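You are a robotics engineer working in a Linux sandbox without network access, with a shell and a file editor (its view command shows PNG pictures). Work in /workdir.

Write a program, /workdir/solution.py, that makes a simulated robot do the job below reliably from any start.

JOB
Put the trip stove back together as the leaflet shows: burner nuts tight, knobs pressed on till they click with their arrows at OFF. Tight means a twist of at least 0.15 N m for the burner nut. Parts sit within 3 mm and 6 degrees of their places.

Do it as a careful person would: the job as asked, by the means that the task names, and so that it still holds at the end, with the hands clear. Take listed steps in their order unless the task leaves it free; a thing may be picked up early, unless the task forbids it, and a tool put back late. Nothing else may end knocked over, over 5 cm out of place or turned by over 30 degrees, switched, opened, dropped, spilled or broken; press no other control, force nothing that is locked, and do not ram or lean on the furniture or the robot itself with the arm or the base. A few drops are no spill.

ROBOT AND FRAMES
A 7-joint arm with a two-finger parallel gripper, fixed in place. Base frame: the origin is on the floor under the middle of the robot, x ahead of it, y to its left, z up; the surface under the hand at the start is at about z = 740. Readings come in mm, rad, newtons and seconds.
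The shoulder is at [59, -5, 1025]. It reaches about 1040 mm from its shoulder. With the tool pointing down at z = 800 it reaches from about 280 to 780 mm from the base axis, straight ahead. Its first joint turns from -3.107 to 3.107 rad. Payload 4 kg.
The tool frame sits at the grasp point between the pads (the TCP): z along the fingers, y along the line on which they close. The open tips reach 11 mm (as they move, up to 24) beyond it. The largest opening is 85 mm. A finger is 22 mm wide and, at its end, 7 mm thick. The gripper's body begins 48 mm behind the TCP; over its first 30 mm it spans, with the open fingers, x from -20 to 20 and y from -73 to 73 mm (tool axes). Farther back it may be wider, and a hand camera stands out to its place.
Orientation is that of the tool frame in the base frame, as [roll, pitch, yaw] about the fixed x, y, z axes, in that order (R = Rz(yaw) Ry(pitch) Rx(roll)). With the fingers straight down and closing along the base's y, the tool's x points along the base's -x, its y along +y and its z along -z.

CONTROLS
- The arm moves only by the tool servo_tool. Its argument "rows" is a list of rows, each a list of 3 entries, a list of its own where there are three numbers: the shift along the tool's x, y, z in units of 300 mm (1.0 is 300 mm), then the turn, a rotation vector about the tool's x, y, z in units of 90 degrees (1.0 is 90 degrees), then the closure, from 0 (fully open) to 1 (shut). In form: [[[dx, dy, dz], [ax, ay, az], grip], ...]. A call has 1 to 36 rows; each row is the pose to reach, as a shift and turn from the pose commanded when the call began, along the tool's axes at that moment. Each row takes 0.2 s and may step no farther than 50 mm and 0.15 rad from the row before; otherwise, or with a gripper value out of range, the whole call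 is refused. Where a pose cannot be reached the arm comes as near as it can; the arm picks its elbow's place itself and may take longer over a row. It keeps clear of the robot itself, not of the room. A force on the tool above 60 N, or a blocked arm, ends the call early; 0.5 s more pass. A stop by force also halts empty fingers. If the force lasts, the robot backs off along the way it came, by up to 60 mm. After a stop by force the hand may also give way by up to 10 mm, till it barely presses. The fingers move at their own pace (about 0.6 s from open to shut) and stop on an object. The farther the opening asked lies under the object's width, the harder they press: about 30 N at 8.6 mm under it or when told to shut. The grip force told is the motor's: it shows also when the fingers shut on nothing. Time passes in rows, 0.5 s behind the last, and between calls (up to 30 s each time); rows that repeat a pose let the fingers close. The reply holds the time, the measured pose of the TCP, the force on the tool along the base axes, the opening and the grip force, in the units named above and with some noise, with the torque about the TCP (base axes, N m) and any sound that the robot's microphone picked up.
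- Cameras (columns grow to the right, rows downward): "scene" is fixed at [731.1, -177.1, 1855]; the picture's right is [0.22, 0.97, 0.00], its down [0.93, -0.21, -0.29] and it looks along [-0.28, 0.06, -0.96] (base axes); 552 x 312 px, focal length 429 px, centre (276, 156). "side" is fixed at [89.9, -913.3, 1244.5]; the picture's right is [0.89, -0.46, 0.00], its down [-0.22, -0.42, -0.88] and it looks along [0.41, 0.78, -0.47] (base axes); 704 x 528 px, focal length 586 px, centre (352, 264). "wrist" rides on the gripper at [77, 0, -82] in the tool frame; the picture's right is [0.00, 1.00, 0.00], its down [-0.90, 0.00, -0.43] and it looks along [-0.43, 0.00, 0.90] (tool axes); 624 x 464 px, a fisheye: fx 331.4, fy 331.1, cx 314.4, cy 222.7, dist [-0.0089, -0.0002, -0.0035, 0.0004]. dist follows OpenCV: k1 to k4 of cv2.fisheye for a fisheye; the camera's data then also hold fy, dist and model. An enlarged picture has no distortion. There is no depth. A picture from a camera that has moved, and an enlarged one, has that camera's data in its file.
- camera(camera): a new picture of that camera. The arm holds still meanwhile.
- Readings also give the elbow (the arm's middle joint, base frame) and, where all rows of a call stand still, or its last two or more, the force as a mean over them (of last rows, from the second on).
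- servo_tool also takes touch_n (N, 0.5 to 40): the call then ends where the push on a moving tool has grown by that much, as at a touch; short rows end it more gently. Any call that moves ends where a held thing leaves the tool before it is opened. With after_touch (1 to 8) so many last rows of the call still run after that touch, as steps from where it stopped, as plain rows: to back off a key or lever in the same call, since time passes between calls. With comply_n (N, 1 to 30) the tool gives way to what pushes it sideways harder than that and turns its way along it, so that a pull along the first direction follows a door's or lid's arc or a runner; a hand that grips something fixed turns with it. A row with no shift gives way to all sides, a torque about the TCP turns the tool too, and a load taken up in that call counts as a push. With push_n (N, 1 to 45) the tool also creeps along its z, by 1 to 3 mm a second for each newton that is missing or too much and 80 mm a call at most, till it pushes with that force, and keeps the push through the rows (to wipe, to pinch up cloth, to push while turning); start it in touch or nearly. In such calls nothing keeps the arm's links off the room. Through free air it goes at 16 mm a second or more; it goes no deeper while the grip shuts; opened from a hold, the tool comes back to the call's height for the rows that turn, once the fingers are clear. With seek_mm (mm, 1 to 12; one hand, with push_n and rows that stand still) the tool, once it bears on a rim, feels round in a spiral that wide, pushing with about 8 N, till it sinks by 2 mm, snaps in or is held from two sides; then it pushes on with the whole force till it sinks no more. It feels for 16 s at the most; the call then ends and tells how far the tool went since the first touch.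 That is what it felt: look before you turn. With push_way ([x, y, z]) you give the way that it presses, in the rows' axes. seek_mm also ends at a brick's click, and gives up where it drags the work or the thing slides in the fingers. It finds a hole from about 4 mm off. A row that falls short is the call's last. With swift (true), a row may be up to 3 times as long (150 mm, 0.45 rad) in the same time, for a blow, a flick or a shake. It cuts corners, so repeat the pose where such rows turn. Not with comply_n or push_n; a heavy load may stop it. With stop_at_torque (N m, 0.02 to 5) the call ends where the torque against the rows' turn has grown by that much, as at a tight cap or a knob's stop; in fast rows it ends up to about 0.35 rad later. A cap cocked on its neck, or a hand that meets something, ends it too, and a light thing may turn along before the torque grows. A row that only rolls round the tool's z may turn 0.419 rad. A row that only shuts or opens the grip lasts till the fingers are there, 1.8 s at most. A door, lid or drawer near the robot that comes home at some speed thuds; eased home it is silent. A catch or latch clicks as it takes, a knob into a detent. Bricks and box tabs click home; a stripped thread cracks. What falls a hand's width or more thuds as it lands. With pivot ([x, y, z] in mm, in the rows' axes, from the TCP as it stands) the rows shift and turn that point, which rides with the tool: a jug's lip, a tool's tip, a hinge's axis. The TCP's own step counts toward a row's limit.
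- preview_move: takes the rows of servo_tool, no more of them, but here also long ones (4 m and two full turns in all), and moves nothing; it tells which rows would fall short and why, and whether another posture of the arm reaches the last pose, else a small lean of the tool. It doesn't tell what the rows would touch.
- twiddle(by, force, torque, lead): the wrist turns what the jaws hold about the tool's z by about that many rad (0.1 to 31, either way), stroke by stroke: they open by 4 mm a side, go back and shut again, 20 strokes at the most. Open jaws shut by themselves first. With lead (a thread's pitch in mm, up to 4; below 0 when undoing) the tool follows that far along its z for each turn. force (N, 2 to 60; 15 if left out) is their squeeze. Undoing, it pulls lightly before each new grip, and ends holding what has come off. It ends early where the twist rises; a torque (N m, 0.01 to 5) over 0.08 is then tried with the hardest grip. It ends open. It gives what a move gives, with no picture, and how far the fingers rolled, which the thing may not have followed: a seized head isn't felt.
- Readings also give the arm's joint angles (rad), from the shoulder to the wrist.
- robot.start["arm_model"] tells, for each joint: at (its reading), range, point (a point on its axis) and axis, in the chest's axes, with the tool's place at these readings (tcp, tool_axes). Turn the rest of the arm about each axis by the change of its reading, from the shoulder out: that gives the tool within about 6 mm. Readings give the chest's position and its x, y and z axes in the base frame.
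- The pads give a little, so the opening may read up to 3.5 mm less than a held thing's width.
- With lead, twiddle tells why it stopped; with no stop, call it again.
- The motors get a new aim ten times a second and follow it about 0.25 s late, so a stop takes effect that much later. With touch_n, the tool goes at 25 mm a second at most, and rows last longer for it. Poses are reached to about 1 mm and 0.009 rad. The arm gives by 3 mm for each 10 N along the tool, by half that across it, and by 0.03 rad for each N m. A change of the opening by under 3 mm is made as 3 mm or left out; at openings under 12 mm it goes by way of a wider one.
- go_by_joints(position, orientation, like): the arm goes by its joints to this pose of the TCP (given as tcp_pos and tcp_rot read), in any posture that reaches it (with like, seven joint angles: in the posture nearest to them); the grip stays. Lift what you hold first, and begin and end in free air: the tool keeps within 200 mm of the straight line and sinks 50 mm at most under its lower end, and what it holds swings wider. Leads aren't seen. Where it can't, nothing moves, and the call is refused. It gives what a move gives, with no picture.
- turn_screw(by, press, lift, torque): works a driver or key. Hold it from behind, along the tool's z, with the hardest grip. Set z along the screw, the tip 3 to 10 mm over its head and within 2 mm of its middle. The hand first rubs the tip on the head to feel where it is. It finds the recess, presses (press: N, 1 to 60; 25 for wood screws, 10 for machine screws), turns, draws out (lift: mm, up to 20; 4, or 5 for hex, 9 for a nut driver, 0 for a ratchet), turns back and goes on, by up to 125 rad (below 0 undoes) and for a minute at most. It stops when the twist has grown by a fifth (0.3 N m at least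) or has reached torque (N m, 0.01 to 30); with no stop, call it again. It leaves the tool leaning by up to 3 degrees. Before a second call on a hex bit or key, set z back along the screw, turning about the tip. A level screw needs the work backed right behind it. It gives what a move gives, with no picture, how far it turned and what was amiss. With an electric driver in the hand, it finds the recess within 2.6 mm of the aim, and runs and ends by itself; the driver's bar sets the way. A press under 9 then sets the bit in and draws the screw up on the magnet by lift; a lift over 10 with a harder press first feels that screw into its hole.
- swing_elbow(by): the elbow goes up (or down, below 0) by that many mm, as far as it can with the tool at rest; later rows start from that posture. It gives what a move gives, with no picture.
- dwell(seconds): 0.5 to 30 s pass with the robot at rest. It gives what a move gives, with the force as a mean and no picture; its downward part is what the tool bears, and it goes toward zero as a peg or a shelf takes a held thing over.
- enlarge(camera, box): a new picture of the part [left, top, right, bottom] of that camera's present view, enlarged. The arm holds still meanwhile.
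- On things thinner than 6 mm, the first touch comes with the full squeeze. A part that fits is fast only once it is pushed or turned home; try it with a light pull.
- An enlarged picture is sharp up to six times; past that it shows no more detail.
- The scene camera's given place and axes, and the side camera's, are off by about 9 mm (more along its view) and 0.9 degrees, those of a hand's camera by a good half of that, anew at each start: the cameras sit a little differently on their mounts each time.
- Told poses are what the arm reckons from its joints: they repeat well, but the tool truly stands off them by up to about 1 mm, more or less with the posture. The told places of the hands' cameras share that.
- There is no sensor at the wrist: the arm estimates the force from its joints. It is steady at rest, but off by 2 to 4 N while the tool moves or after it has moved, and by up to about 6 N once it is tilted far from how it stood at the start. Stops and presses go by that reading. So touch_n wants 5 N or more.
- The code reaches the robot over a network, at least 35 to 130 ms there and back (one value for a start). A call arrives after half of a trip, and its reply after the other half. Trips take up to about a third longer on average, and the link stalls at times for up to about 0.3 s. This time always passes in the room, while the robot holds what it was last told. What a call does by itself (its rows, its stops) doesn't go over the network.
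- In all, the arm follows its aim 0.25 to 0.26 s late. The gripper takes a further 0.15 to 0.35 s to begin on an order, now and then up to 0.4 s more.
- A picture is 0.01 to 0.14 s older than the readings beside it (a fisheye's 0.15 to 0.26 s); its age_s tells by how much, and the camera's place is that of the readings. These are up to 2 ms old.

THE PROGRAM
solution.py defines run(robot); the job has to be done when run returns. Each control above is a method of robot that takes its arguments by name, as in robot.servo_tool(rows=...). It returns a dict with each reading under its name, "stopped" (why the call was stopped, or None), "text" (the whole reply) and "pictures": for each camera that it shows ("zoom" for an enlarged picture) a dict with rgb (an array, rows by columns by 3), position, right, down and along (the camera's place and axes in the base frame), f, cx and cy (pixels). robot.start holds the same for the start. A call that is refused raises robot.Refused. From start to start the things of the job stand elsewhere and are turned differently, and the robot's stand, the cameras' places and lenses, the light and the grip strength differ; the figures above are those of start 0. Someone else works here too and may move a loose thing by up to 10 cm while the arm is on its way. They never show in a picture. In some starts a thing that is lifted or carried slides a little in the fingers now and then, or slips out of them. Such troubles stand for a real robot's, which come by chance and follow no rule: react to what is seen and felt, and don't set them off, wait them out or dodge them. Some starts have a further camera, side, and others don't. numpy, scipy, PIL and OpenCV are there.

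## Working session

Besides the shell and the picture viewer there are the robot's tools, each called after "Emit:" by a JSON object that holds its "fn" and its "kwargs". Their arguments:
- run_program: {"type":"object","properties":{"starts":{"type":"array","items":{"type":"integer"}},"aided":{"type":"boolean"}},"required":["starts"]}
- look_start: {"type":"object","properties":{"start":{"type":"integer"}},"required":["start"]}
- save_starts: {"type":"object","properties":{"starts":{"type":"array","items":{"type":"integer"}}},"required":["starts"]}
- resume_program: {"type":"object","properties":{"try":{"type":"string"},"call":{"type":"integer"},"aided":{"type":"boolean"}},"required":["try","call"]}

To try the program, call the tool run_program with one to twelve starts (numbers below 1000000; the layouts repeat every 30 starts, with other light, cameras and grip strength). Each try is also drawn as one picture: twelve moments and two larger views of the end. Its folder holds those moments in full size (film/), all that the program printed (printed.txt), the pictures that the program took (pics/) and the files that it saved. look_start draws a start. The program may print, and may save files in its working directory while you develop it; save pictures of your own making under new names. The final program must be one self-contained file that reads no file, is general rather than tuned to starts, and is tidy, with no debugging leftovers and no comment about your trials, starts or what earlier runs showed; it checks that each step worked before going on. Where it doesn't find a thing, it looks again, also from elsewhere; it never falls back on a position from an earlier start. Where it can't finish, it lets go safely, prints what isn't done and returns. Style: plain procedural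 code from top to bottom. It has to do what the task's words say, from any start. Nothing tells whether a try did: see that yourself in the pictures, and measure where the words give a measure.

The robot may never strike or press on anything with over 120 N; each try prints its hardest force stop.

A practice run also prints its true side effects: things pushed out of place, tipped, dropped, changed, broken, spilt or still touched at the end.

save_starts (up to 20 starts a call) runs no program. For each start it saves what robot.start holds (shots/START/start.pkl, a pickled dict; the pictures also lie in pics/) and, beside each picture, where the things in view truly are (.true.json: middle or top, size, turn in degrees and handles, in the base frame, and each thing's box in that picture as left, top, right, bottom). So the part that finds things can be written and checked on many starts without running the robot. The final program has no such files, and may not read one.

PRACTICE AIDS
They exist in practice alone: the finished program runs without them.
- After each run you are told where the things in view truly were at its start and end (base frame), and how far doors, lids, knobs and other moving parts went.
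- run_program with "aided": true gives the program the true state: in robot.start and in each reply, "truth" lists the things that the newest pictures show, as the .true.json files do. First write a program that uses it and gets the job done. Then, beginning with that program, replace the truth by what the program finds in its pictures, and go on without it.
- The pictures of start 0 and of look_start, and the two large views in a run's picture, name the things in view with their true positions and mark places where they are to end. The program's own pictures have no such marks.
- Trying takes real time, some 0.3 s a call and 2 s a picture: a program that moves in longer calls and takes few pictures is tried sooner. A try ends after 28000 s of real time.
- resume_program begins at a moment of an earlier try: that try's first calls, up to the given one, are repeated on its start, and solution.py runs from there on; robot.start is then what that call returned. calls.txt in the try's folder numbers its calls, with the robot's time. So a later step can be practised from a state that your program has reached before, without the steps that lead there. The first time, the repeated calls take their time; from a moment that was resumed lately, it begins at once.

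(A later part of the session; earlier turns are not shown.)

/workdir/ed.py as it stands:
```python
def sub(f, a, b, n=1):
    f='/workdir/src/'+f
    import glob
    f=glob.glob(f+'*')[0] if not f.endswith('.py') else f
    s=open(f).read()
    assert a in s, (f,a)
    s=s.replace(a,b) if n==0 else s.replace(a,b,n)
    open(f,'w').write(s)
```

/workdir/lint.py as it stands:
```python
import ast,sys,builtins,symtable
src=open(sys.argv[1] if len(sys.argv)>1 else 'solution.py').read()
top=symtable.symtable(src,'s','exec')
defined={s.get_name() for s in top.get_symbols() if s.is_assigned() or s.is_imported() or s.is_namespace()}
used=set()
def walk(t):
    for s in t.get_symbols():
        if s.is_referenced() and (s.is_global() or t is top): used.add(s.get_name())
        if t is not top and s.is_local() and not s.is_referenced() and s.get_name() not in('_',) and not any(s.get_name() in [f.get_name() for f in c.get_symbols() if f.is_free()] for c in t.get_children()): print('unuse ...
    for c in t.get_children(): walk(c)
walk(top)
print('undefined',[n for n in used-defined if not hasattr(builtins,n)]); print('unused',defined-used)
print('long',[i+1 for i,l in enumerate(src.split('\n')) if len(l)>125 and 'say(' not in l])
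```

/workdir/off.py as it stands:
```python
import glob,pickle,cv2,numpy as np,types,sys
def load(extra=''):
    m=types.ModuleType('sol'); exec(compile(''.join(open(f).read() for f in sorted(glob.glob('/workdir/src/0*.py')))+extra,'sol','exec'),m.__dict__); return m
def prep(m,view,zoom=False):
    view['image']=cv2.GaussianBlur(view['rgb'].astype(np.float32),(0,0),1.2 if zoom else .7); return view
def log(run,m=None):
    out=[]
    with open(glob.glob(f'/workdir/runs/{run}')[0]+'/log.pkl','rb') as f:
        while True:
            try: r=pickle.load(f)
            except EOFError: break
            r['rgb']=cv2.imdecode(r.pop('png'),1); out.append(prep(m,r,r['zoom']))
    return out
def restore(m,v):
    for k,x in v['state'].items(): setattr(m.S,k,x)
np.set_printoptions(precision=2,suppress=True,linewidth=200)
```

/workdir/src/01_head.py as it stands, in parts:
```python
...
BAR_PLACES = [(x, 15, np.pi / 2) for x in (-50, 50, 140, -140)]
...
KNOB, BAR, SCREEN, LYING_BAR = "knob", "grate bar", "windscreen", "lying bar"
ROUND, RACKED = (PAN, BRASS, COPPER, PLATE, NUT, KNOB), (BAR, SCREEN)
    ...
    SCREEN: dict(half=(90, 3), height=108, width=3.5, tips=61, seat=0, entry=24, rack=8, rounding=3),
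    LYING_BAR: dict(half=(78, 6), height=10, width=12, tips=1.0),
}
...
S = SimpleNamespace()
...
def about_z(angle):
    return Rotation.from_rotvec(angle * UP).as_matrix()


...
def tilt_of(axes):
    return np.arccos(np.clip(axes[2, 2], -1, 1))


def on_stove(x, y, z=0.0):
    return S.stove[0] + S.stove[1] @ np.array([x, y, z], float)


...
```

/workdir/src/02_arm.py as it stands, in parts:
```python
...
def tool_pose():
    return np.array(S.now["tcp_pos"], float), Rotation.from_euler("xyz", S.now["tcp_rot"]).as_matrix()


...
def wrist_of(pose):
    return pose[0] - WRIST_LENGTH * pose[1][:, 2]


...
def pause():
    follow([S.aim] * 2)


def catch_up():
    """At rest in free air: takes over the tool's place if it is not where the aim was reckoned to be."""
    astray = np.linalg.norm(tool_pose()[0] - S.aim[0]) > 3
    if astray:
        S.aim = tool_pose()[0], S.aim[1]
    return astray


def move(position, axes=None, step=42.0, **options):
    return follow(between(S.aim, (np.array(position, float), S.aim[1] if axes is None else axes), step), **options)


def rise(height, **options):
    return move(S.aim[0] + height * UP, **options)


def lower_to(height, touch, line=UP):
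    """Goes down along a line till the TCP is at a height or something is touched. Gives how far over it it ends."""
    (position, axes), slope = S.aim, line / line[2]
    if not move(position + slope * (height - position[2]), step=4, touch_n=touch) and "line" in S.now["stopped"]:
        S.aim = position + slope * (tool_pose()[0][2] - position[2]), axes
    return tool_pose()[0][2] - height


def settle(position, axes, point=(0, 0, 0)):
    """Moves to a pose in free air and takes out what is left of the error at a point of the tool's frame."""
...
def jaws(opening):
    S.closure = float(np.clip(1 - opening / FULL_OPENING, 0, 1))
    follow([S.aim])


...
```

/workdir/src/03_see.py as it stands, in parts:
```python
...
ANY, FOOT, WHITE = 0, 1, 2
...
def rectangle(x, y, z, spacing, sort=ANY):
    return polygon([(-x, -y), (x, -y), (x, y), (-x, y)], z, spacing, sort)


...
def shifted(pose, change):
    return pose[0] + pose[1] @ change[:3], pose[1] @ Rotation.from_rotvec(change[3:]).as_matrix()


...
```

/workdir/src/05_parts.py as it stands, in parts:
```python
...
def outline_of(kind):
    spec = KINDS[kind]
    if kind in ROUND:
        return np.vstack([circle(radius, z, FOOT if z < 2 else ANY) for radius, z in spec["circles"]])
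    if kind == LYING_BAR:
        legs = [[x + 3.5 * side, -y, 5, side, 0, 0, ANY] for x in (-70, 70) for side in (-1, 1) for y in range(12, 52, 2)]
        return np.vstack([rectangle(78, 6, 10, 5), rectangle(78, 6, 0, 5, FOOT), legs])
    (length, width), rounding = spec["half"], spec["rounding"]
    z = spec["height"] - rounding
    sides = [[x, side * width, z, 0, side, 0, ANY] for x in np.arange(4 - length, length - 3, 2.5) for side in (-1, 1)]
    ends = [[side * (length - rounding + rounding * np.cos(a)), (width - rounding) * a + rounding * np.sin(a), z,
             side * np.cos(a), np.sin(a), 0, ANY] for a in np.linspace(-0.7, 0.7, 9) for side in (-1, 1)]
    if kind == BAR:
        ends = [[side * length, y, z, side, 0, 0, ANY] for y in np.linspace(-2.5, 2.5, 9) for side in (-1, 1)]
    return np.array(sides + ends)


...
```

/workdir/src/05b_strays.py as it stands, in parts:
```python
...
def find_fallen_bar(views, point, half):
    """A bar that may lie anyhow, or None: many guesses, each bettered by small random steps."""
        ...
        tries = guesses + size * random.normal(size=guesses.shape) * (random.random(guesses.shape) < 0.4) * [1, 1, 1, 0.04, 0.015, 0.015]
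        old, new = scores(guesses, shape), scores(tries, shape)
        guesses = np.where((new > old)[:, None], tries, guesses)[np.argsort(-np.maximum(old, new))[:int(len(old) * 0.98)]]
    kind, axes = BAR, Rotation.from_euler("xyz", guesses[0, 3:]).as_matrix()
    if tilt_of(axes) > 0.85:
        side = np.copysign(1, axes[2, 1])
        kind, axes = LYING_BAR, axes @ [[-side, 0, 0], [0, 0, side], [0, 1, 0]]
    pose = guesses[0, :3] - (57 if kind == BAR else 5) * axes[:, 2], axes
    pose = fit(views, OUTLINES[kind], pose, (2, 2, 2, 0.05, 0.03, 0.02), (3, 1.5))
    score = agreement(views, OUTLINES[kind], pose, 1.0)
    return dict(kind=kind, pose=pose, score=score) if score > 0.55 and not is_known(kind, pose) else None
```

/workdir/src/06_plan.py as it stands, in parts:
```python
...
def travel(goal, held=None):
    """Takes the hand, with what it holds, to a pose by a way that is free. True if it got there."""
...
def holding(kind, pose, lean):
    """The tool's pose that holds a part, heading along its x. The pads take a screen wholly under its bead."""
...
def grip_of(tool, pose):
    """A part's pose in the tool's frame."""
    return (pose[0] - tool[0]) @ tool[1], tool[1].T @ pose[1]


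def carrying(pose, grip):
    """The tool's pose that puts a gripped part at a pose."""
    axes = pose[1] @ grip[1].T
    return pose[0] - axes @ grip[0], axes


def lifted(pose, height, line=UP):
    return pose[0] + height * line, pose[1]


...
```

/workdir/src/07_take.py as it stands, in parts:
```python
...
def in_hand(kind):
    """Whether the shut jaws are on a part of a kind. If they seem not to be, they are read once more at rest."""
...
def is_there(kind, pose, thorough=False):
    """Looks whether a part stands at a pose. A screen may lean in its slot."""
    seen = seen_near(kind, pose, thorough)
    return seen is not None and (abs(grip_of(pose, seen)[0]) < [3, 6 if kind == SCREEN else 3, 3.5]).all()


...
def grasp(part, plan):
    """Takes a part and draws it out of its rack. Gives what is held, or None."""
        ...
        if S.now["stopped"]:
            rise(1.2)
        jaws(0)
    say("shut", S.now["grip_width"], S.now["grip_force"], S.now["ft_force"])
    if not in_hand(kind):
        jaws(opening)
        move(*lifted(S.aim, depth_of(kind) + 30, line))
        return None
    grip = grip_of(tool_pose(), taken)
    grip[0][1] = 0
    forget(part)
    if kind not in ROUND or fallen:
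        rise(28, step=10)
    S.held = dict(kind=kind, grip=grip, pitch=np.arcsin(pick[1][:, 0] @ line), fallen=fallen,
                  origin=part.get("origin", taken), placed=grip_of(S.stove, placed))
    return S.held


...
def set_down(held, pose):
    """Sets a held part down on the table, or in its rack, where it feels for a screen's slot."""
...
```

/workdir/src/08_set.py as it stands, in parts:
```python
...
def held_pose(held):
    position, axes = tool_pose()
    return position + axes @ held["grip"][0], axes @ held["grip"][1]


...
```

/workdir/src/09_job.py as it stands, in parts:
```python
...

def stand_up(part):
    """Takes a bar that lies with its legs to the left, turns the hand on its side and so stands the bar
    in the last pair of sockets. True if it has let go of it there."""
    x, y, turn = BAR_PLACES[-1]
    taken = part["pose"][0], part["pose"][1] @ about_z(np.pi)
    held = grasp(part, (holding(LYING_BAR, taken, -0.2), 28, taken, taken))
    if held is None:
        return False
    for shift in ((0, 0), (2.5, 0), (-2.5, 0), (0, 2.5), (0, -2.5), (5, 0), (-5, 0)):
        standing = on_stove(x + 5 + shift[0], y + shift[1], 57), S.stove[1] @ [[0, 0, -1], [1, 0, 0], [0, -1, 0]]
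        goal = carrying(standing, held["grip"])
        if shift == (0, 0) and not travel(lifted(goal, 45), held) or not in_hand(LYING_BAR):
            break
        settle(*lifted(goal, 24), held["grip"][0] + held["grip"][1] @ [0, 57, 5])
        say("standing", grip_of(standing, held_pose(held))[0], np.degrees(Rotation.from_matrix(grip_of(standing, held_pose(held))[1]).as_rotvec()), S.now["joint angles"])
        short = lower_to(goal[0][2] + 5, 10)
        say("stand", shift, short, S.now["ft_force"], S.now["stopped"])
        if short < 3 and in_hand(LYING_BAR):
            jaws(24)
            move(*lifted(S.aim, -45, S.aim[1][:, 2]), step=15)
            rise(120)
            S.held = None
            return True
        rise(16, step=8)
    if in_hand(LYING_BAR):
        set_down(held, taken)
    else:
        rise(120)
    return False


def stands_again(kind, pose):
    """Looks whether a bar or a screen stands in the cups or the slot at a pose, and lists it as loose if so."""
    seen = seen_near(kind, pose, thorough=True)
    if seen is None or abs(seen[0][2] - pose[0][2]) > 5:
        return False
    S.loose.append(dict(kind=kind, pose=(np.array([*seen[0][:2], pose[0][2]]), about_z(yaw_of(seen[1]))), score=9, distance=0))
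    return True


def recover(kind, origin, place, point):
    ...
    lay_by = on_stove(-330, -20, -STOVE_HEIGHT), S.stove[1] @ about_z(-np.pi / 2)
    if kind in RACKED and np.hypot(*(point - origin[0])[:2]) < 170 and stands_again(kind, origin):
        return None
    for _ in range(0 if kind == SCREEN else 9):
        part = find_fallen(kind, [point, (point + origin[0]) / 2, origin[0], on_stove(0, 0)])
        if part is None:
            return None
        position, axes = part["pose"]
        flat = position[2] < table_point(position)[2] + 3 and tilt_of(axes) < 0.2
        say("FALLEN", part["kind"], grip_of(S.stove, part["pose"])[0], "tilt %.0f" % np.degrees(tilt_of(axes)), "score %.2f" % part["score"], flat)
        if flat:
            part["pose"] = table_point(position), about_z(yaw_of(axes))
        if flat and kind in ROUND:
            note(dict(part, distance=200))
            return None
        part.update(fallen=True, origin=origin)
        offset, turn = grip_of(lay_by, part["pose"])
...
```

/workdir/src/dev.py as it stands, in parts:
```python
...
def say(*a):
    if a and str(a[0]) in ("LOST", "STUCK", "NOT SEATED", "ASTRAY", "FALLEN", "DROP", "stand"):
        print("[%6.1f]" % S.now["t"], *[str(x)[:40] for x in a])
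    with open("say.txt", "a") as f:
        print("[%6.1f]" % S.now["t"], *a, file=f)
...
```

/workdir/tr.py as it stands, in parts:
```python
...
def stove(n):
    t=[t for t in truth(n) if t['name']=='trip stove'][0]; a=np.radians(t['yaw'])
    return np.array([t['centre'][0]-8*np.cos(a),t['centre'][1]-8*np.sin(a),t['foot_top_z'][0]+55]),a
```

```bash
cd /workdir && python3 - <<'EOF'
from ed import sub
sub('02_','''    """At rest in free air: takes over the tool's place if it is not where the aim was reckoned to be."""
    astray = np.linalg.norm(tool_pose()[0] - S.aim[0]) > 3
    if astray:
        S.aim = tool_pose()[0], S.aim[1]
    return astray
''','''    """At rest in free air: takes over the tool's pose if it is not where the aim was reckoned to be."""
    position, axes = tool_pose()
    turned = Rotation.from_matrix(axes.T @ S.aim[1]).magnitude() > 0.03
    astray = turned or np.linalg.norm(position - S.aim[0]) > 3
    if astray:
        S.aim = position, axes if turned else S.aim[1]
        say("caught up", turned)
    return astray
''')
sub('07_','''    grip = grip_of(tool_pose(), taken)
    grip[0][1] = 0
''','''    grip = grip_of(tool_pose(), taken)[0] * [1, 0, 1], grip_of(pick, taken)[1]
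''')
sub('07_','[3, 6 if kind == SCREEN else 3, 3.5]','[3, 6 if kind in RACKED else 3, 3.5]')
sub('07_','A screen may lean in its slot.','A bar or a screen may lean a little in its sockets or its slot.')
sub('01_','height=10, width=12, tips=1.0','height=10, width=12.8, tips=1.0')
sub('05_p','''        return np.vstack([rectangle(78, 6, 10, 5), rectangle(78, 6, 0, 5, FOOT), legs])''','''        feet = [[x + side, -57, 5, 0, -1, 0, ANY] for x in (-70, 70) for side in (-1, -0.5, 0, 0.5, 1)]
        return np.vstack([rectangle(78, 6, 10, 5), rectangle(78, 6, 0, 5, FOOT), legs, feet])''')
sub('05b','(2, 2, 2, 0.05, 0.03, 0.02), (3, 1.5))','(2, 2, 2, 0.15 * (kind != BAR), 0.03, 0.02), (4, 2.5, 1.5))')
sub('09_','tilt_of(axes) < 0.2','tilt_of(axes) < 0.35')
s=open('src/09_job.py').read()
a=s.index('def stand_up'); b=s.index('def stands_again')
s=s[:a]+'''def stand_up(part):
    """Takes a bar that lies with its legs to the left, turns the hand on its side and so stands the bar
    in the last pair of sockets. True if it has let go of it there."""
    taken = part["pose"][0], part["pose"][1] @ about_z(np.pi)
    standing = on_stove(*BAR_PLACES[-1][:2], 57) + 5 * S.stove[1][:, 0], S.stove[1] @ [[0, 0, -1], [1, 0, 0], [0, -1, 0]]
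    for lean in (-0.2, -0.3, -0.4, -0.5, -0.6, -0.7):
        pick = holding(LYING_BAR, taken, lean)
        if np.linalg.norm(wrist_of(carrying(standing, grip_of(pick, taken))) - S.shoulder) < 660:
            break
    held = grasp(part, (pick, 28, taken, taken))
    if held is None:
        return False
    travel(lifted(carrying(standing, held["grip"]), 45), held)
    for x, z in ((0, 0), (0, 2.5), (0, -2.5), (2.5, 0), (-2.5, 0), (5, 0), (-5, 0)):
        if not in_hand(LYING_BAR) or catch_up():
            break
        goal = carrying(shifted(standing, np.array([x, 0, z, 0, 0, 0.0])), held["grip"])
        settle(*lifted(goal, 24), held["grip"][0] + held["grip"][1] @ [0, 57, 5])
        say("standing", grip_of(standing, held_pose(held))[0], np.degrees(Rotation.from_matrix(grip_of(standing, held_pose(held))[1]).as_rotvec()), S.now["joint angles"])
        short = lower_to(goal[0][2] + 5, 10)
        say("stand", x, z, lean, "%.1f" % short, S.now["ft_force"], S.now["stopped"])
        if short < 4 and in_hand(LYING_BAR):
            jaws(24)
            move(*lifted(S.aim, -45, S.aim[1][:, 2]), step=15)
            rise(120)
            S.held = None
            return True
        rise(16, step=8)
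        pause()
    rise(90)
    if in_hand(LYING_BAR):
        set_down(held, taken)
    return False


'''+s[b:]
open('src/09_job.py','w').write(s)
EOF
python3 x26.py bar | tr ';' '\n' | grep -v none; python3 - <<'EOF'
import off,numpy as np
M=off.load()
L=off.log('022_start10')
idx=[i for i,v in enumerate(L) if v['tag']=='find_fallen' and v['zoom']]
for n in range(0,len(idx),3):
    V=[L[i] for i in idx[n:n+3]]; off.restore(M,V[0])
    if V[0]['t']<200: continue
    p=M.find_fallen_bar(V,V[0]['at'],25)
    t=[x for x in V[0]['truth'] if 'bar' in x['name']]; t=min(t,key=lambda x:np.linalg.norm(x['centre']-V[0]['at']))
    print(V[0]['t'],p and (p['kind'],M.grip_of(M.S.stove,p['pose'])[0],round(np.degrees(M.tilt_of(p['pose'][1]))),round(p['score'],2)),t['tilt'])
EOF
```

```text
13 0.80 t15 z5 L v0.0 | t106 [ 1.4  0.2 -1.6]
 14 0.74 t12 z7 L v0.0 | t102 [ 1.2 -0.5 -2.2]
 44 0.83 t7 z10 L v0.0 | t98 [-0.6 -0.9 -0.8]
 59 0.72 t1 z39 v0.0 | t0 [ 0.2  0.  -0.4]
 60 0.79 t9 z23 L v0.0 | t87 [ 0.6 -0.5 -0.6]
 74 0.79 t26 z37 L v0.0 | t87 [ 0.5 -0.6 -2.1]
 75 0.79 t26 z37 L v0.0 | t180 [-12.2  55.7   4.1]
 90 0.70 t3 z39 v0.0 | t0 [-0.2 -2.3  0.2]
 105 0.84 t1 z59 L v0.0 | t90 [-0.4 -0.4 -1.9]
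 118 0.83 t32 z43 L v0.0 | t95 [-0.2 -0.1 -1.7]
 119 0.79 t21 z36 L v0.0 | t90 [ 0.2 -0.1 -0.1]
 133 0.80 t2 z39 v0.0 | t6 [ 1.   4.3 -0.9]
 134 0.80 t0 z39 v0.0 | t8 [ 0.5  4.3 -1. ]
 149 0.72 t14 z31 v0.0 | t180 [18.5 33.3  0.2]
 160 0.79 t6 z11 L v0.0 | t80 [ 0.3 -0.2 -0.3]
 161 0.79 t2 z12 L v0.0 | t90 [0.5 0.4 0. ]
 175 0.75 t6 z1 L v0.0 | t90 [ 0.2  0.  -0.8]
 176 0.79 t4 z12 L v0.0 | t90 [0.8 0.8 0.3]
time 3.4211736619472504
239.4 ('lying bar', array([ 220.14, -147.34,  -54.97]), 2, np.float64(0.79)) 90
284.7 ('lying bar', array([-331.03,  -18.2 ,  -54.69]), 14, np.float64(0.85)) 101
326.1 ('lying bar', array([-330.14,  -19.1 ,  -57.14]), 5, np.float64(0.72)) 90
383.7 ('lying bar', array([-130.5 ,  -41.  ,    6.68]), 6, np.float64(0.78)) 88
432.0 ('lying bar', array([-341.81,   17.53,  -40.55]), 12, np.float64(0.84)) 87
477.9 ('lying bar', array([-331.5 ,  -20.21,  -57.36]), 5, np.float64(0.76)) 90
584.6 ('lying bar', array([-160.42,  -14.51,    7.63]), 7, np.float64(0.85)) 88
630.3 ('lying bar', array([-321.13,   -1.43,  -54.48]), 16, np.float64(0.81)) 103
672.1 ('lying bar', array([-330.59,  -19.51,  -57.35]), 4, np.float64(0.71)) 90
772.1 ('grate bar', array([-50.62,  15.06,   5.35]), 5, np.float64(0.7)) 7
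869.9 ('grate bar', array([-51.05,  15.17,   5.83]), 5, np.float64(0.69)) 8
```

```bash
cd /workdir && python3 - <<'EOF'
from ed import sub
sub('05_p','rectangle(78, 6, 10, 5), rectangle(78, 6, 0, 5, FOOT)','rectangle(78, 6, 8, 5), rectangle(78, 6, 1, 5, FOOT)')
EOF
python3 x26.py bar | tr ';' '\n' | grep " L " ; cat src/0*.py src/dev.py > solution.py; python3 lint.py | tail -3
```

```text
13 0.81 t15 z6 L v0.0 | t106 [ 1.4  0.5 -0.2]
 14 0.75 t11 z8 L v0.0 | t102 [ 1.1 -0.3 -1.6]
 44 0.84 t9 z11 L v0.0 | t98 [-0.5 -0.7  0.5]
 60 0.81 t8 z24 L v0.0 | t87 [ 0.6 -0.3  0.4]
 74 0.76 t25 z37 L v0.0 | t87 [-0.1 -0.8 -0.3]
 75 0.78 t25 z38 L v0.0 | t180 [-12.9  55.2   6.4]
 105 0.88 t2 z60 L v0.0 | t90 [-0.4 -0.3 -1.1]
 118 0.87 t30 z43 L v0.0 | t95 [-1.1  0.2  0.1]
 119 0.70 t21 z36 L v0.0 | t90 [ 0.1 -0.1  0.1]
 160 0.77 t8 z13 L v0.0 | t80 [ 0.3 -0.3  0.5]
 161 0.79 t1 z13 L v0.0 | t90 [0.5 0.4 0.6]
 175 0.80 t2 z6 L v0.0 | t90 [0.4 0.5 0.7]
 176 0.81 t1 z14 L v0.0 | t90 [0.7 0.9 1.3]
undefined []
unused {'time', 'outline_of', 'run', 'DEVLOG'}
long [56, 413, 766, 768, 798, 993, 1010, 1082, 1229, 1385, 1506]
```

Emit:
{"fn": "run_program", "kwargs": {"starts": [1000,1001,1002,1003,1004,1005,1006,1007,1008,1009,1010,1011]}}

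```text
start 1000: the program ran to its end; ended at 1082 s after 475 calls; force stops 0; side effects: none; picture: runs/023_start1000/film.png
truly, at the start (base frame, mm): trip stove middle [354.0, 446.0, 792.0], turned -44.0 degrees; drip pan middle [1.0, 508.0, 748.0], turned -43.0 degrees; brass flame ring middle [-136.0, 658.0, 744.0], turned 97.0 degrees; copper simmer ring middle [32.0, 689.0, 744.0], turned -138.0 degrees; copper simmer ring middle [237.0, 740.0, 744.0], turned 27.0 degrees; black burner plate middle [219.0, 282.0, 744.0], turned -155.0 degrees; brass flame ring middle [-27.0, 643.0, 744.0], turned -45.0 degrees; black burner plate middle [287.0, 209.0, 744.0], turned -5.0 degrees; drip pan middle [99.0, 624.0, 748.0], turned -42.0 degrees; iron grate bar middle [454.0, 126.0, 779.0], turned -45.0 degrees; iron grate bar middle [484.0, 96.0, 779.0], turned -45.0 degrees; green windscreen middle [616.0, 192.0, 802.0], turned -45.0 degrees; green windscreen middle [583.0, 159.0, 802.0], turned -45.0 degrees; iron grate bar middle [513.0, 67.0, 779.0], turned -45.0 degrees; iron grate bar middle [543.0, 37.0, 779.0], turned -45.0 degrees; green windscreen middle [672.0, 248.0, 802.0], turned -45.0 degrees
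truly, at the end (base frame, mm): trip stove middle [354.0, 446.0, 792.0], turned -44.0 degrees; drip pan middle [427.0, 397.0, 803.0], turned -44.0 degrees; brass flame ring middle [289.0, 528.0, 815.0], turned 96.0 degrees; copper simmer ring middle [427.0, 396.0, 823.0], turned -140.0 degrees; black burner plate middle [289.0, 528.0, 831.0], turned -158.0 degrees; brass flame ring middle [427.0, 396.0, 815.0], turned -46.0 degrees; black burner plate middle [426.0, 396.0, 831.0], turned -8.0 degrees; drip pan middle [290.0, 528.0, 803.0], turned -42.0 degrees; iron grate bar middle [322.0, 497.0, 826.0], turned -44.0 degrees; iron grate bar middle [394.0, 428.0, 826.0], turned -44.0 degrees; green windscreen middle [355.0, 601.0, 849.0], turned -44.0 degrees; green windscreen middle [210.0, 598.0, 849.0], turned -134.0 degrees; iron grate bar middle [459.0, 366.0, 826.0], turned -44.0 degrees; iron grate bar middle [257.0, 559.0, 826.0], turned -44.0 degrees; green windscreen middle [500.0, 322.0, 849.0], turned -134.0 degrees; green windscreen middle [497.0, 466.0, 849.0], turned -44.0 degrees
The stove is put together.

start 1001: the program ran to its end; ended at 1089 s after 497 calls; force stops 0; side effects: none; picture: runs/023_start1001/film.png
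truly, at the start (base frame, mm): trip stove middle [492.0, -147.0, 792.0], turned -87.0 degrees; drip pan middle [321.0, 185.0, 748.0], turned -72.0 degrees; brass flame ring middle [395.0, 349.0, 744.0], turned -119.0 degrees; copper simmer ring middle [605.0, 359.0, 744.0], turned -123.0 degrees; copper simmer ring middle [300.0, 378.0, 744.0], turned -48.0 degrees; black burner plate middle [306.0, -133.0, 744.0], turned -92.0 degrees; brass flame ring middle [477.0, 253.0, 744.0], turned 7.0 degrees; black burner plate middle [282.0, -355.0, 744.0], turned 171.0 degrees; drip pan middle [466.0, 155.0, 748.0], turned -90.0 degrees; iron grate bar middle [360.0, -432.0, 779.0], turned -90.0 degrees; iron grate bar middle [360.0, -474.0, 779.0], turned -90.0 degrees; green windscreen middle [521.0, -500.0, 802.0], turned -90.0 degrees; green windscreen middle [475.0, -500.0, 802.0], turned -90.0 degrees; iron grate bar middle [360.0, -516.0, 779.0], turned -90.0 degrees; iron grate bar middle [360.0, -558.0, 779.0], turned -90.0 degrees; green windscreen middle [601.0, -500.0, 802.0], turned -90.0 degrees
truly, at the end (base frame, mm): trip stove middle [492.0, -147.0, 792.0], turned -87.0 degrees; drip pan middle [511.0, -234.0, 803.0], turned -72.0 degrees; brass flame ring middle [511.0, -234.0, 815.0], turned -121.0 degrees; copper simmer ring middle [502.0, -44.0, 823.0], turned -125.0 degrees; copper simmer ring middle [511.0, -234.0, 823.0], turned -50.0 degrees; black burner plate middle [511.0, -234.0, 831.0], turned -95.0 degrees; brass flame ring middle [502.0, -44.0, 815.0], turned 6.0 degrees; black burner plate middle [502.0, -44.0, 831.0], turned 111.0 degrees; drip pan middle [502.0, -44.0, 803.0], turned -90.0 degrees; iron grate bar middle [504.0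, -89.0, 826.0], turned -87.0 degrees; iron grate bar middle [509.0, -189.0, 826.0], turned -87.0 degrees; green windscreen middle [598.0, -37.0, 849.0], turned -87.0 degrees; green windscreen middle [493.0, 61.0, 849.0], turned -177.0 degrees; iron grate bar middle [513.0, -279.0, 826.0], turned -87.0 degrees; iron grate bar middle [500.0, 1.0, 826.0], turned -88.0 degrees; green windscreen middle [511.0, -339.0, 849.0], turned -177.0 degrees
The stove is put together.

start 1002: the program ran to its end; ended at 1090 s after 479 calls; force stops 0; side effects: none; picture: runs/023_start1002/film.png
truly, at the start (base frame, mm): trip stove middle [517.0, 286.0, 792.0], turned -40.0 degrees; drip pan middle [154.0, 361.0, 748.0], turned -45.0 degrees; brass flame ring middle [111.0, 623.0, 744.0], turned 57.0 degrees; copper simmer ring middle [-5.0, 508.0, 744.0], turned 92.0 degrees; copper simmer ring middle [431.0, 675.0, 744.0], turned -69.0 degrees; black burner plate middle [445.0, 64.0, 744.0], turned 36.0 degrees; brass flame ring middle [87.0, 468.0, 744.0], turned 44.0 degrees; black burner plate middle [500.0, -18.0, 744.0], turned -7.0 degrees; drip pan middle [240.0, 476.0, 748.0], turned 20.0 degrees; iron grate bar middle [595.0, -15.0, 779.0], turned -45.0 degrees; iron grate bar middle [625.0, -45.0, 779.0], turned -45.0 degrees; green windscreen middle [757.0, 51.0, 802.0], turned -45.0 degrees; green windscreen middle [725.0, 18.0, 802.0], turned -45.0 degrees; iron grate bar middle [655.0, -75.0, 779.0], turned -45.0 degrees; iron grate bar middle [685.0, -104.0, 779.0], turned -45.0 degrees; green windscreen middle [814.0, 107.0, 802.0], turned -45.0 degrees
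truly, at the end (base frame, mm): trip stove middle [517.0, 286.0, 792.0], turned -40.0 degrees; drip pan middle [593.0, 242.0, 803.0], turned -45.0 degrees; brass flame ring middle [448.0, 364.0, 815.0], turned 57.0 degrees; copper simmer ring middle [593.0, 241.0, 823.0], turned 92.0 degrees; copper simmer ring middle [448.0, 364.0, 823.0], turned -70.0 degrees; black burner plate middle [594.0, 242.0, 831.0], turned 34.0 degrees; brass flame ring middle [593.0, 241.0, 815.0], turned 43.0 degrees; black burner plate middle [448.0, 363.0, 831.0], turned -89.0 degrees; drip pan middle [448.0, 364.0, 803.0], turned 20.0 degrees; iron grate bar middle [482.0, 335.0, 826.0], turned -40.0 degrees; iron grate bar middle [559.0, 270.0, 826.0], turned -40.0 degrees; green windscreen middle [510.0, 442.0, 849.0], turned -40.0 degrees; green windscreen middle [365.0, 428.0, 849.0], turned -130.0 degrees; iron grate bar middle [628.0, 212.0, 826.0], turned -40.0 degrees; iron grate bar middle [413.0, 393.0, 826.0], turned -40.0 degrees; green windscreen middle [669.0, 173.0, 849.0], turned 50.0 degrees
[ 228.9] NOT SEATED copper ring
The stove is put together.

start 1003: the program ran to its end; ended at 1140 s after 548 calls; force stops 0; side effects: none; picture: runs/023_start1003/film.png
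truly, at the start (base frame, mm): trip stove middle [436.0, 32.0, 792.0], turned -92.0 degrees; drip pan middle [248.0, 363.0, 748.0], turned 45.0 degrees; brass flame ring middle [241.0, 489.0, 744.0], turned -161.0 degrees; copper simmer ring middle [468.0, 504.0, 744.0], turned -174.0 degrees; copper simmer ring middle [601.0, 473.0, 744.0], turned -67.0 degrees; black burner plate middle [239.0, 44.0, 744.0], turned -106.0 degrees; brass flame ring middle [339.0, 597.0, 744.0], turned -134.0 degrees; black burner plate middle [245.0, -85.0, 744.0], turned -36.0 degrees; drip pan middle [434.0, 401.0, 748.0], turned 178.0 degrees; iron grate bar middle [310.0, -232.0, 779.0], turned -90.0 degrees; iron grate bar middle [310.0, -274.0, 779.0], turned -90.0 degrees; green windscreen middle [471.0, -300.0, 802.0], turned -90.0 degrees; green windscreen middle [425.0, -300.0, 802.0], turned -90.0 degrees; iron grate bar middle [310.0, -316.0, 779.0], turned -90.0 degrees; iron grate bar middle [310.0, -358.0, 779.0], turned -90.0 degrees; green windscreen middle [551.0, -300.0, 802.0], turned -90.0 degrees
truly, at the end (base frame, mm): trip stove middle [436.0, 31.0, 792.0], turned -92.0 degrees; drip pan middle [448.0, -56.0, 803.0], turned 43.0 degrees; brass flame ring middle [447.0, -56.0, 815.0], turned -90.0 degrees; copper simmer ring middle [448.0, -56.0, 823.0], turned -175.0 degrees; copper simmer ring middle [454.0, 134.0, 823.0], turned -73.0 degrees; black burner plate middle [447.0, -56.0, 831.0], turned -107.0 degrees; brass flame ring middle [454.0, 134.0, 815.0], turned -136.0 degrees; black burner plate middle [454.0, 134.0, 831.0], turned -27.0 degrees; drip pan middle [454.0, 134.0, 803.0], turned 178.0 degrees; iron grate bar middle [453.0,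 89.0, 826.0], turned -92.0 degrees; iron grate bar middle [449.0, -11.0, 826.0], turned -92.0 degrees; green windscreen middle [553.0, 134.0, 849.0], turned -92.0 degrees; green windscreen middle [454.0, 239.0, 849.0], turned -2.0 degrees; iron grate bar middle [446.0, -101.0, 826.0], turned -92.0 degrees; iron grate bar middle [456.0, 179.0, 826.0], turned -92.0 degrees; green windscreen middle [439.0, -159.0, 849.0], turned -2.0 degrees
[  74.2] LOST drip pan None
[  99.4] FALLEN drip pan [-315.62 -199.8   -55.03] tilt 1 score 0.72 True
[ 171.7] LOST brass ring None
[ 195.9] FALLEN brass ring [-238.7  -127.93  -55.32] tilt 2 score 0.96 True
The stove is put together.

start 1004: the program ran to its end; ended at 1092 s after 489 calls; force stops 0; side effects: none; picture: runs/023_start1004/film.png
truly, at the start (base frame, mm): trip stove middle [546.0, -162.0, 792.0], turned -90.0 degrees; drip pan middle [353.0, 144.0, 748.0], turned 145.0 degrees; brass flame ring middle [545.0, 278.0, 744.0], turned 166.0 degrees; copper simmer ring middle [308.0, 323.0, 744.0], turned 154.0 degrees; copper simmer ring middle [322.0, 399.0, 744.0], turned 19.0 degrees; black burner plate middle [333.0, -119.0, 744.0], turned -118.0 degrees; brass flame ring middle [461.0, 341.0, 744.0], turned 5.0 degrees; black burner plate middle [311.0, -258.0, 744.0], turned 113.0 degrees; drip pan middle [710.0, 207.0, 748.0], turned -10.0 degrees; iron grate bar middle [360.0, -432.0, 779.0], turned -90.0 degrees; iron grate bar middle [360.0, -474.0, 779.0], turned -90.0 degrees; green windscreen middle [521.0, -500.0, 802.0], turned -90.0 degrees; green windscreen middle [475.0, -500.0, 802.0], turned -90.0 degrees; iron grate bar middle [360.0, -516.0, 779.0], turned -90.0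 degrees; iron grate bar middle [360.0, -558.0, 779.0], turned -90.0 degrees; green windscreen middle [601.0, -500.0, 802.0], turned -90.0 degrees
truly, at the end (base frame, mm): trip stove middle [545.0, -162.0, 792.0], turned -90.0 degrees; drip pan middle [560.0, -249.0, 803.0], turned 144.0 degrees; brass flame ring middle [561.0, -59.0, 815.0], turned 165.0 degrees; copper simmer ring middle [560.0, -249.0, 823.0], turned 153.0 degrees; copper simmer ring middle [560.0, -59.0, 823.0], turned 17.0 degrees; black burner plate middle [559.0, -249.0, 831.0], turned -121.0 degrees; brass flame ring middle [560.0, -249.0, 815.0], turned 5.0 degrees; black burner plate middle [560.0, -59.0, 831.0], turned 111.0 degrees; drip pan middle [561.0, -59.0, 803.0], turned -10.0 degrees; iron grate bar middle [561.0, -104.0, 826.0], turned -90.0 degrees; iron grate bar middle [560.0, -204.0, 826.0], turned -90.0 degrees; green windscreen middle [657.0, -57.0, 849.0], turned -90.0 degrees; green windscreen middle [557.0, 44.0, 849.0], turned 0.0 degrees; iron grate bar middle [560.0, -294.0, 826.0], turned -90.0 degrees; iron grate bar middle [561.0, -14.0, 826.0], turned -90.0 degrees; green windscreen middle [555.0, -354.0, 849.0], turned 0.0 degrees
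The stove is put together.

start 1005: the program ran to its end; ended at 1231 s after 559 calls; force stops 0; side effects: none; picture: runs/023_start1005/film.png
truly, at the start (base frame, mm): trip stove middle [465.0, 310.0, 792.0], turned -41.0 degrees; drip pan middle [125.0, 420.0, 748.0], turned -35.0 degrees; brass flame ring middle [12.0, 520.0, 744.0], turned -16.0 degrees; copper simmer ring middle [122.0, 564.0, 744.0], turned -68.0 degrees; copper simmer ring middle [51.0, 612.0, 744.0], turned -20.0 degrees; black burner plate middle [423.0, 73.0, 744.0], turned 88.0 degrees; brass flame ring middle [317.0, 758.0, 744.0], turned 28.0 degrees; black burner plate middle [312.0, 156.0, 744.0], turned 82.0 degrees; drip pan middle [232.0, 516.0, 748.0], turned -46.0 degrees; iron grate bar middle [560.0, 20.0, 779.0], turned -45.0 degrees; iron grate bar middle [590.0, -10.0, 779.0], turned -45.0 degrees; green windscreen middle [722.0, 86.0, 802.0], turned -45.0 degrees; green windscreen middle [689.0, 53.0, 802.0], turned -45.0 degrees; iron grate bar middle [619.0, -39.0, 779.0], turned -45.0 degrees; iron grate bar middle [649.0, -69.0, 779.0], turned -45.0 degrees; green windscreen middle [778.0, 142.0, 802.0], turned -45.0 degrees
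truly, at the end (base frame, mm): trip stove middle [465.0, 310.0, 792.0], turned -41.0 degrees; drip pan middle [541.0, 264.0, 803.0], turned -23.0 degrees; brass flame ring middle [541.0, 264.0, 815.0], turned -17.0 degrees; copper simmer ring middle [541.0, 264.0, 823.0], turned -69.0 degrees; copper simmer ring middle [397.0, 388.0, 823.0], turned -22.0 degrees; black burner plate middle [397.0, 388.0, 831.0], turned 86.0 degrees; brass flame ring middle [398.0, 388.0, 815.0], turned 16.0 degrees; black burner plate middle [541.0, 263.0, 831.0], turned 80.0 degrees; drip pan middle [398.0, 389.0, 803.0], turned -47.0 degrees; iron grate bar middle [432.0, 359.0, 826.0], turned -41.0 degrees; iron grate bar middle [506.0, 293.0, 826.0], turned -41.0 degrees; green windscreen middle [461.0, 466.0, 849.0], turned -41.0 degrees; green windscreen middle [313.0, 456.0, 849.0], turned -131.0 degrees; iron grate bar middle [575.0, 234.0, 826.0], turned -41.0 degrees; iron grate bar middle [364.0, 418.0, 826.0], turned -41.0 degrees; green windscreen middle [615.0, 193.0, 849.0], turned -131.0 degrees
[  81.2] LOST drip pan None
[ 107.5] FALLEN drip pan [-141.07  -67.18    8.79] tilt 13 score 0.81 False
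[ 151.6] FALLEN drip pan [-320.24 -139.13  -55.22] tilt 3 score 0.84 True
[ 344.4] LOST burner plate None
[ 370.0] FALLEN burner plate [ 131.48 -206.52  -54.25] tilt 1 score 0.88 True
[1047.1] NOT SEATED grate bar
The stove is put together.

start 1006: the program ran to its end; ended at 1067 s after 480 calls; force stops 0; side effects: none; picture: runs/023_start1006/film.png
truly, at the start (base frame, mm): trip stove middle [507.0, -164.0, 792.0], turned -87.0 degrees; drip pan middle [325.0, 186.0, 748.0], turned -79.0 degrees; brass flame ring middle [599.0, 293.0, 744.0], turned 175.0 degrees; copper simmer ring middle [386.0, 294.0, 744.0], turned 161.0 degrees; copper simmer ring middle [630.0, 163.0, 744.0], turned -4.0 degrees; black burner plate middle [309.0, -263.0, 744.0], turned 71.0 degrees; brass flame ring middle [778.0, 72.0, 744.0], turned -138.0 degrees; black burner plate middle [306.0, -116.0, 744.0], turned 60.0 degrees; drip pan middle [473.0, 158.0, 748.0], turned -100.0 degrees; iron grate bar middle [360.0, -432.0, 779.0], turned -90.0 degrees; iron grate bar middle [360.0, -474.0, 779.0], turned -90.0 degrees; green windscreen middle [521.0, -500.0, 802.0], turned -90.0 degrees; green windscreen middle [475.0, -500.0, 802.0], turned -90.0 degrees; iron grate bar middle [360.0, -516.0, 779.0], turned -90.0 degrees; iron grate bar middle [360.0, -558.0, 779.0], turned -90.0 degrees; green windscreen middle [601.0, -500.0, 802.0], turned -90.0 degrees
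truly, at the end (base frame, mm): trip stove middle [507.0, -164.0, 792.0], turned -87.0 degrees; drip pan middle [526.0, -249.0, 803.0], turned -78.0 degrees; brass flame ring middle [526.0, -249.0, 815.0], turned 174.0 degrees; copper simmer ring middle [526.0, -249.0, 823.0], turned 160.0 degrees; copper simmer ring middle [516.0, -60.0, 823.0], turned -28.0 degrees; black burner plate middle [516.0, -60.0, 831.0], turned 70.0 degrees; brass flame ring middle [516.0, -60.0, 815.0], turned -173.0 degrees; black burner plate middle [526.0, -250.0, 831.0], turned 58.0 degrees; drip pan middle [517.0, -60.0, 803.0], turned -100.0 degrees; iron grate bar middle [519.0, -105.0, 826.0], turned -87.0 degrees; iron grate bar middle [523.0, -205.0, 826.0], turned -87.0 degrees; green windscreen middle [615.0, -52.0, 849.0], turned -87.0 degrees; green windscreen middle [507.0, 44.0, 849.0], turned -177.0 degrees; iron grate bar middle [528.0, -295.0, 826.0], turned -87.0 degrees; iron grate bar middle [514.0, -15.0, 826.0], turned -87.0 degrees; green windscreen middle [526.0, -355.0, 849.0], turned -177.0 degrees
The stove is put together.

start 1007: the program ran to its end; ended at 1138 s after 546 calls; force stops 0; side effects: none; picture: runs/023_start1007/film.png
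truly, at the start (base frame, mm): trip stove middle [541.0, -121.0, 792.0], turned -88.0 degrees; drip pan middle [357.0, 186.0, 748.0], turned -156.0 degrees; brass flame ring middle [414.0, 313.0, 744.0], turned 178.0 degrees; copper simmer ring middle [680.0, 309.0, 744.0], turned -6.0 degrees; copper simmer ring middle [350.0, 396.0, 744.0], turned 9.0 degrees; black burner plate middle [349.0, -158.0, 744.0], turned 34.0 degrees; brass flame ring middle [442.0, 441.0, 744.0], turned 142.0 degrees; black burner plate middle [344.0, -301.0, 744.0], turned 163.0 degrees; drip pan middle [523.0, 290.0, 748.0], turned 166.0 degrees; iron grate bar middle [410.0, -382.0, 779.0], turned -90.0 degrees; iron grate bar middle [410.0, -424.0, 779.0], turned -90.0 degrees; green windscreen middle [571.0, -450.0, 802.0], turned -90.0 degrees; green windscreen middle [525.0, -450.0, 802.0], turned -90.0 degrees; iron grate bar middle [410.0, -466.0, 779.0], turned -90.0 degrees; iron grate bar middle [410.0, -508.0, 779.0], turned -90.0 degrees; green windscreen middle [651.0, -450.0, 802.0], turned -90.0 degrees
truly, at the end (base frame, mm): trip stove middle [541.0, -121.0, 792.0], turned -88.0 degrees; drip pan middle [560.0, -208.0, 803.0], turned -157.0 degrees; brass flame ring middle [559.0, -208.0, 815.0], turned 176.0 degrees; copper simmer ring middle [553.0, -18.0, 823.0], turned -8.0 degrees; copper simmer ring middle [559.0, -208.0, 823.0], turned 7.0 degrees; black burner plate middle [559.0, -208.0, 831.0], turned 31.0 degrees; brass flame ring middle [554.0, -18.0, 815.0], turned 141.0 degrees; black burner plate middle [553.0, -18.0, 831.0], turned -154.0 degrees; drip pan middle [554.0, -18.0, 803.0], turned 166.0 degrees; iron grate bar middle [555.0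, -63.0, 826.0], turned -88.0 degrees; iron grate bar middle [558.0, -163.0, 826.0], turned -88.0 degrees; green windscreen middle [650.0, -12.0, 849.0], turned -88.0 degrees; green windscreen middle [546.0, 87.0, 849.0], turned -178.0 degrees; iron grate bar middle [560.0, -253.0, 826.0], turned -88.0 degrees; iron grate bar middle [552.0, 27.0, 826.0], turned -88.0 degrees; green windscreen middle [558.0, -310.0, 849.0], turned -178.0 degrees
The stove is put together.

start 1008: the program ran to its end; ended at 1113 s after 514 calls; force stops 0; side effects: none; picture: runs/023_start1008/film.png
truly, at the start (base frame, mm): trip stove middle [524.0, -91.0, 792.0], turned -91.0 degrees; drip pan middle [356.0, 222.0, 748.0], turned -84.0 degrees; brass flame ring middle [347.0, 355.0, 744.0], turned 35.0 degrees; copper simmer ring middle [615.0, 335.0, 744.0], turned 86.0 degrees; copper simmer ring middle [474.0, 202.0, 744.0], turned 167.0 degrees; black burner plate middle [308.0, -66.0, 744.0], turned -88.0 degrees; brass flame ring middle [471.0, 364.0, 744.0], turned -32.0 degrees; black burner plate middle [306.0, -246.0, 744.0], turned 130.0 degrees; drip pan middle [688.0, 207.0, 748.0], turned -5.0 degrees; iron grate bar middle [360.0, -382.0, 779.0], turned -90.0 degrees; iron grate bar middle [360.0, -424.0, 779.0], turned -90.0 degrees; green windscreen middle [521.0, -450.0, 802.0], turned -90.0 degrees; green windscreen middle [475.0, -450.0, 802.0], turned -90.0 degrees; iron grate bar middle [360.0, -466.0, 779.0], turned -90.0 degrees; iron grate bar middle [360.0, -508.0, 779.0], turned -90.0 degrees; green windscreen middle [601.0, -450.0, 802.0], turned -90.0 degrees
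truly, at the end (base frame, mm): trip stove middle [524.0, -91.0, 792.0], turned -91.0 degrees; drip pan middle [538.0, -178.0, 803.0], turned -47.0 degrees; brass flame ring middle [537.0, -178.0, 815.0], turned 34.0 degrees; copper simmer ring middle [541.0, 12.0, 823.0], turned 84.0 degrees; black burner plate middle [537.0, -178.0, 831.0], turned -89.0 degrees; brass flame ring middle [541.0, 11.0, 815.0], turned -33.0 degrees; black burner plate middle [541.0, 12.0, 831.0], turned 126.0 degrees; drip pan middle [542.0, 11.0, 803.0], turned -5.0 degrees; iron grate bar middle [541.0, -34.0, 826.0], turned -91.0 degrees; iron grate bar middle [539.0, -134.0, 826.0], turned -91.0 degrees; green windscreen middle [640.0, 12.0, 849.0], turned -91.0 degrees; green windscreen middle [539.0, 117.0, 849.0], turned -1.0 degrees; iron grate bar middle [536.0, -223.0, 826.0], turned -91.0 degrees; iron grate bar middle [542.0, 57.0, 826.0], turned -91.0 degrees; green windscreen middle [531.0, -283.0, 849.0], turned -1.0 degrees; green windscreen middle [633.0, -184.0, 849.0], turned -91.0 degrees
[ 923.1] NOT SEATED grate bar
The stove is put together.

start 1009: the program ran to its end; ended at 1145 s after 521 calls; force stops 0; side effects: none; picture: runs/023_start1009/film.png
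truly, at the start (base frame, mm): trip stove middle [506.0, -4.0, 792.0], turned -85.0 degrees; drip pan middle [314.0, 341.0, 748.0], turned -87.0 degrees; brass flame ring middle [345.0, 509.0, 744.0], turned -46.0 degrees; copper simmer ring middle [552.0, 438.0, 744.0], turned -18.0 degrees; copper simmer ring middle [555.0, 510.0, 744.0], turned 88.0 degrees; black burner plate middle [313.0, 76.0, 744.0], turned -87.0 degrees; brass flame ring middle [665.0, 461.0, 744.0], turned 129.0 degrees; black burner plate middle [298.0, -63.0, 744.0], turned -62.0 degrees; drip pan middle [459.0, 312.0, 748.0], turned 4.0 degrees; iron grate bar middle [360.0, -282.0, 779.0], turned -90.0 degrees; iron grate bar middle [360.0, -324.0, 779.0], turned -90.0 degrees; green windscreen middle [521.0, -350.0, 802.0], turned -90.0 degrees; green windscreen middle [475.0, -350.0, 802.0], turned -90.0 degrees; iron grate bar middle [360.0, -366.0, 779.0], turned -90.0 degrees; iron grate bar middle [360.0, -408.0, 779.0], turned -90.0 degrees; green windscreen middle [601.0, -350.0, 802.0], turned -90.0 degrees
truly, at the end (base frame, mm): trip stove middle [506.0, -4.0, 792.0], turned -85.0 degrees; drip pan middle [530.0, -89.0, 803.0], turned -87.0 degrees; brass flame ring middle [529.0, -89.0, 815.0], turned -47.0 degrees; copper simmer ring middle [529.0, -89.0, 823.0], turned -55.0 degrees; copper simmer ring middle [511.0, 100.0, 823.0], turned 84.0 degrees; black burner plate middle [510.0, 100.0, 831.0], turned -75.0 degrees; brass flame ring middle [511.0, 100.0, 815.0], turned 105.0 degrees; black burner plate middle [528.0, -89.0, 831.0], turned -65.0 degrees; drip pan middle [511.0, 100.0, 803.0], turned 53.0 degrees; iron grate bar middle [515.0, 55.0, 826.0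], turned -85.0 degrees; iron grate bar middle [525.0, -45.0, 826.0], turned -84.0 degrees; green windscreen middle [609.0, 112.0, 849.0], turned -85.0 degrees; green windscreen middle [497.0, 202.0, 849.0], turned -175.0 degrees; iron grate bar middle [534.0, -134.0, 826.0], turned -85.0 degrees; iron grate bar middle [507.0, 145.0, 826.0], turned -85.0 degrees; green windscreen middle [534.0, -192.0, 849.0], turned -175.0 degrees
[ 274.7] LOST burner plate None
[ 297.5] FALLEN burner plate [ -90.69 -184.81  -54.96] tilt 1 score 0.88 True
[ 962.5] NOT SEATED grate bar
The stove is put together.

start 1010: the program ran to its end; ended at 1070 s after 507 calls; force stops 0; side effects: none; picture: runs/023_start1010/film.png
truly, at the start (base frame, mm): trip stove middle [524.0, -114.0, 792.0], turned -86.0 degrees; drip pan middle [303.0, 206.0, 748.0], turned -177.0 degrees; brass flame ring middle [293.0, 394.0, 744.0], turned -33.0 degrees; copper simmer ring middle [339.0, 312.0, 744.0], turned 71.0 degrees; copper simmer ring middle [614.0, 332.0, 744.0], turned 111.0 degrees; black burner plate middle [307.0, -151.0, 744.0], turned -102.0 degrees; brass flame ring middle [508.0, 311.0, 744.0], turned 90.0 degrees; black burner plate middle [289.0, -237.0, 744.0], turned 71.0 degrees; drip pan middle [475.0, 203.0, 748.0], turned -102.0 degrees; iron grate bar middle [360.0, -382.0, 779.0], turned -90.0 degrees; iron grate bar middle [360.0, -424.0, 779.0], turned -90.0 degrees; green windscreen middle [521.0, -450.0, 802.0], turned -90.0 degrees; green windscreen middle [475.0, -450.0, 802.0], turned -90.0 degrees; iron grate bar middle [360.0, -466.0, 779.0], turned -90.0 degrees; iron grate bar middle [360.0, -508.0, 779.0], turned -90.0 degrees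; green windscreen middle [601.0, -450.0, 802.0], turned -90.0 degrees
truly, at the end (base frame, mm): trip stove middle [524.0, -114.0, 792.0], turned -86.0 degrees; drip pan middle [545.0, -200.0, 803.0], turned -177.0 degrees; brass flame ring middle [544.0, -200.0, 815.0], turned -36.0 degrees; copper simmer ring middle [544.0, -200.0, 823.0], turned 70.0 degrees; copper simmer ring middle [532.0, -11.0, 823.0], turned 109.0 degrees; black burner plate middle [544.0, -200.0, 831.0], turned -127.0 degrees; brass flame ring middle [531.0, -10.0, 815.0], turned 89.0 degrees; black burner plate middle [531.0, -11.0, 831.0], turned 70.0 degrees; drip pan middle [532.0, -11.0, 803.0], turned -102.0 degrees; iron grate bar middle [535.0, -55.0, 826.0], turned -86.0 degrees; iron grate bar middle [542.0, -155.0, 826.0], turned -86.0 degrees; green windscreen middle [627.0, -1.0, 849.0], turned -86.0 degrees; green windscreen middle [521.0, 96.0, 849.0], turned -176.0 degrees; iron grate bar middle [548.0, -245.0, 826.0], turned -87.0 degrees; iron grate bar middle [529.0, 35.0, 826.0], turned -86.0 degrees; green windscreen middle [546.0, -305.0, 849.0], turned -176.0 degrees
[ 835.2] NOT SEATED grate bar
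The stove is put together.

start 1011: the program ran to its end; ended at 1085 s after 488 calls; force stops 0; side effects: none; picture: runs/023_start1011/film.png
truly, at the start (base frame, mm): trip stove middle [476.0, 249.0, 792.0], turned -47.0 degrees; drip pan middle [147.0, 394.0, 748.0], turned -57.0 degrees; brass flame ring middle [333.0, 674.0, 744.0], turned -55.0 degrees; copper simmer ring middle [220.0, 756.0, 744.0], turned -119.0 degrees; copper simmer ring middle [474.0, 617.0, 744.0], turned -61.0 degrees; black burner plate middle [319.0, 144.0, 744.0], turned 33.0 degrees; brass flame ring middle [94.0, 531.0, 744.0], turned 10.0 degrees; black burner plate middle [484.0, -25.0, 744.0], turned 26.0 degrees; drip pan middle [252.0, 479.0, 748.0], turned -42.0 degrees; iron grate bar middle [595.0, -15.0, 779.0], turned -45.0 degrees; iron grate bar middle [625.0, -45.0, 779.0], turned -45.0 degrees; green windscreen middle [757.0, 51.0, 802.0], turned -45.0 degrees; green windscreen middle [725.0, 18.0, 802.0], turned -45.0 degrees; iron grate bar middle [655.0, -75.0, 779.0], turned -45.0 degrees; iron grate bar middle [685.0, -104.0, 779.0], turned -45.0 degrees; green windscreen middle [814.0, 107.0, 802.0], turned -45.0 degrees
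truly, at the end (base frame, mm): trip stove middle [476.0, 249.0, 792.0], turned -47.0 degrees; drip pan middle [547.0, 196.0, 803.0], turned -59.0 degrees; brass flame ring middle [416.0, 334.0, 815.0], turned -57.0 degrees; copper simmer ring middle [416.0, 334.0, 823.0], turned -144.0 degrees; copper simmer ring middle [547.0, 196.0, 823.0], turned -63.0 degrees; black burner plate middle [546.0, 196.0, 831.0], turned 53.0 degrees; brass flame ring middle [547.0, 196.0, 815.0], turned 8.0 degrees; black burner plate middle [416.0, 334.0, 831.0], turned 57.0 degrees; drip pan middle [417.0, 334.0, 803.0], turned -41.0 degrees; iron grate bar middle [447.0, 302.0, 826.0], turned -47.0 degrees; iron grate bar middle [516.0, 229.0, 826.0], turned -47.0 degrees; green windscreen middle [486.0, 404.0, 849.0], turned -47.0 degrees; green windscreen middle [342.0, 407.0, 849.0], turned 43.0 degrees; iron grate bar middle [578.0, 164.0, 826.0], turned -47.0 degrees; iron grate bar middle [385.0, 367.0, 826.0], turned -47.0 degrees; green windscreen middle [615.0, 119.0, 849.0], turned 43.0 degrees
The stove is put together.
```

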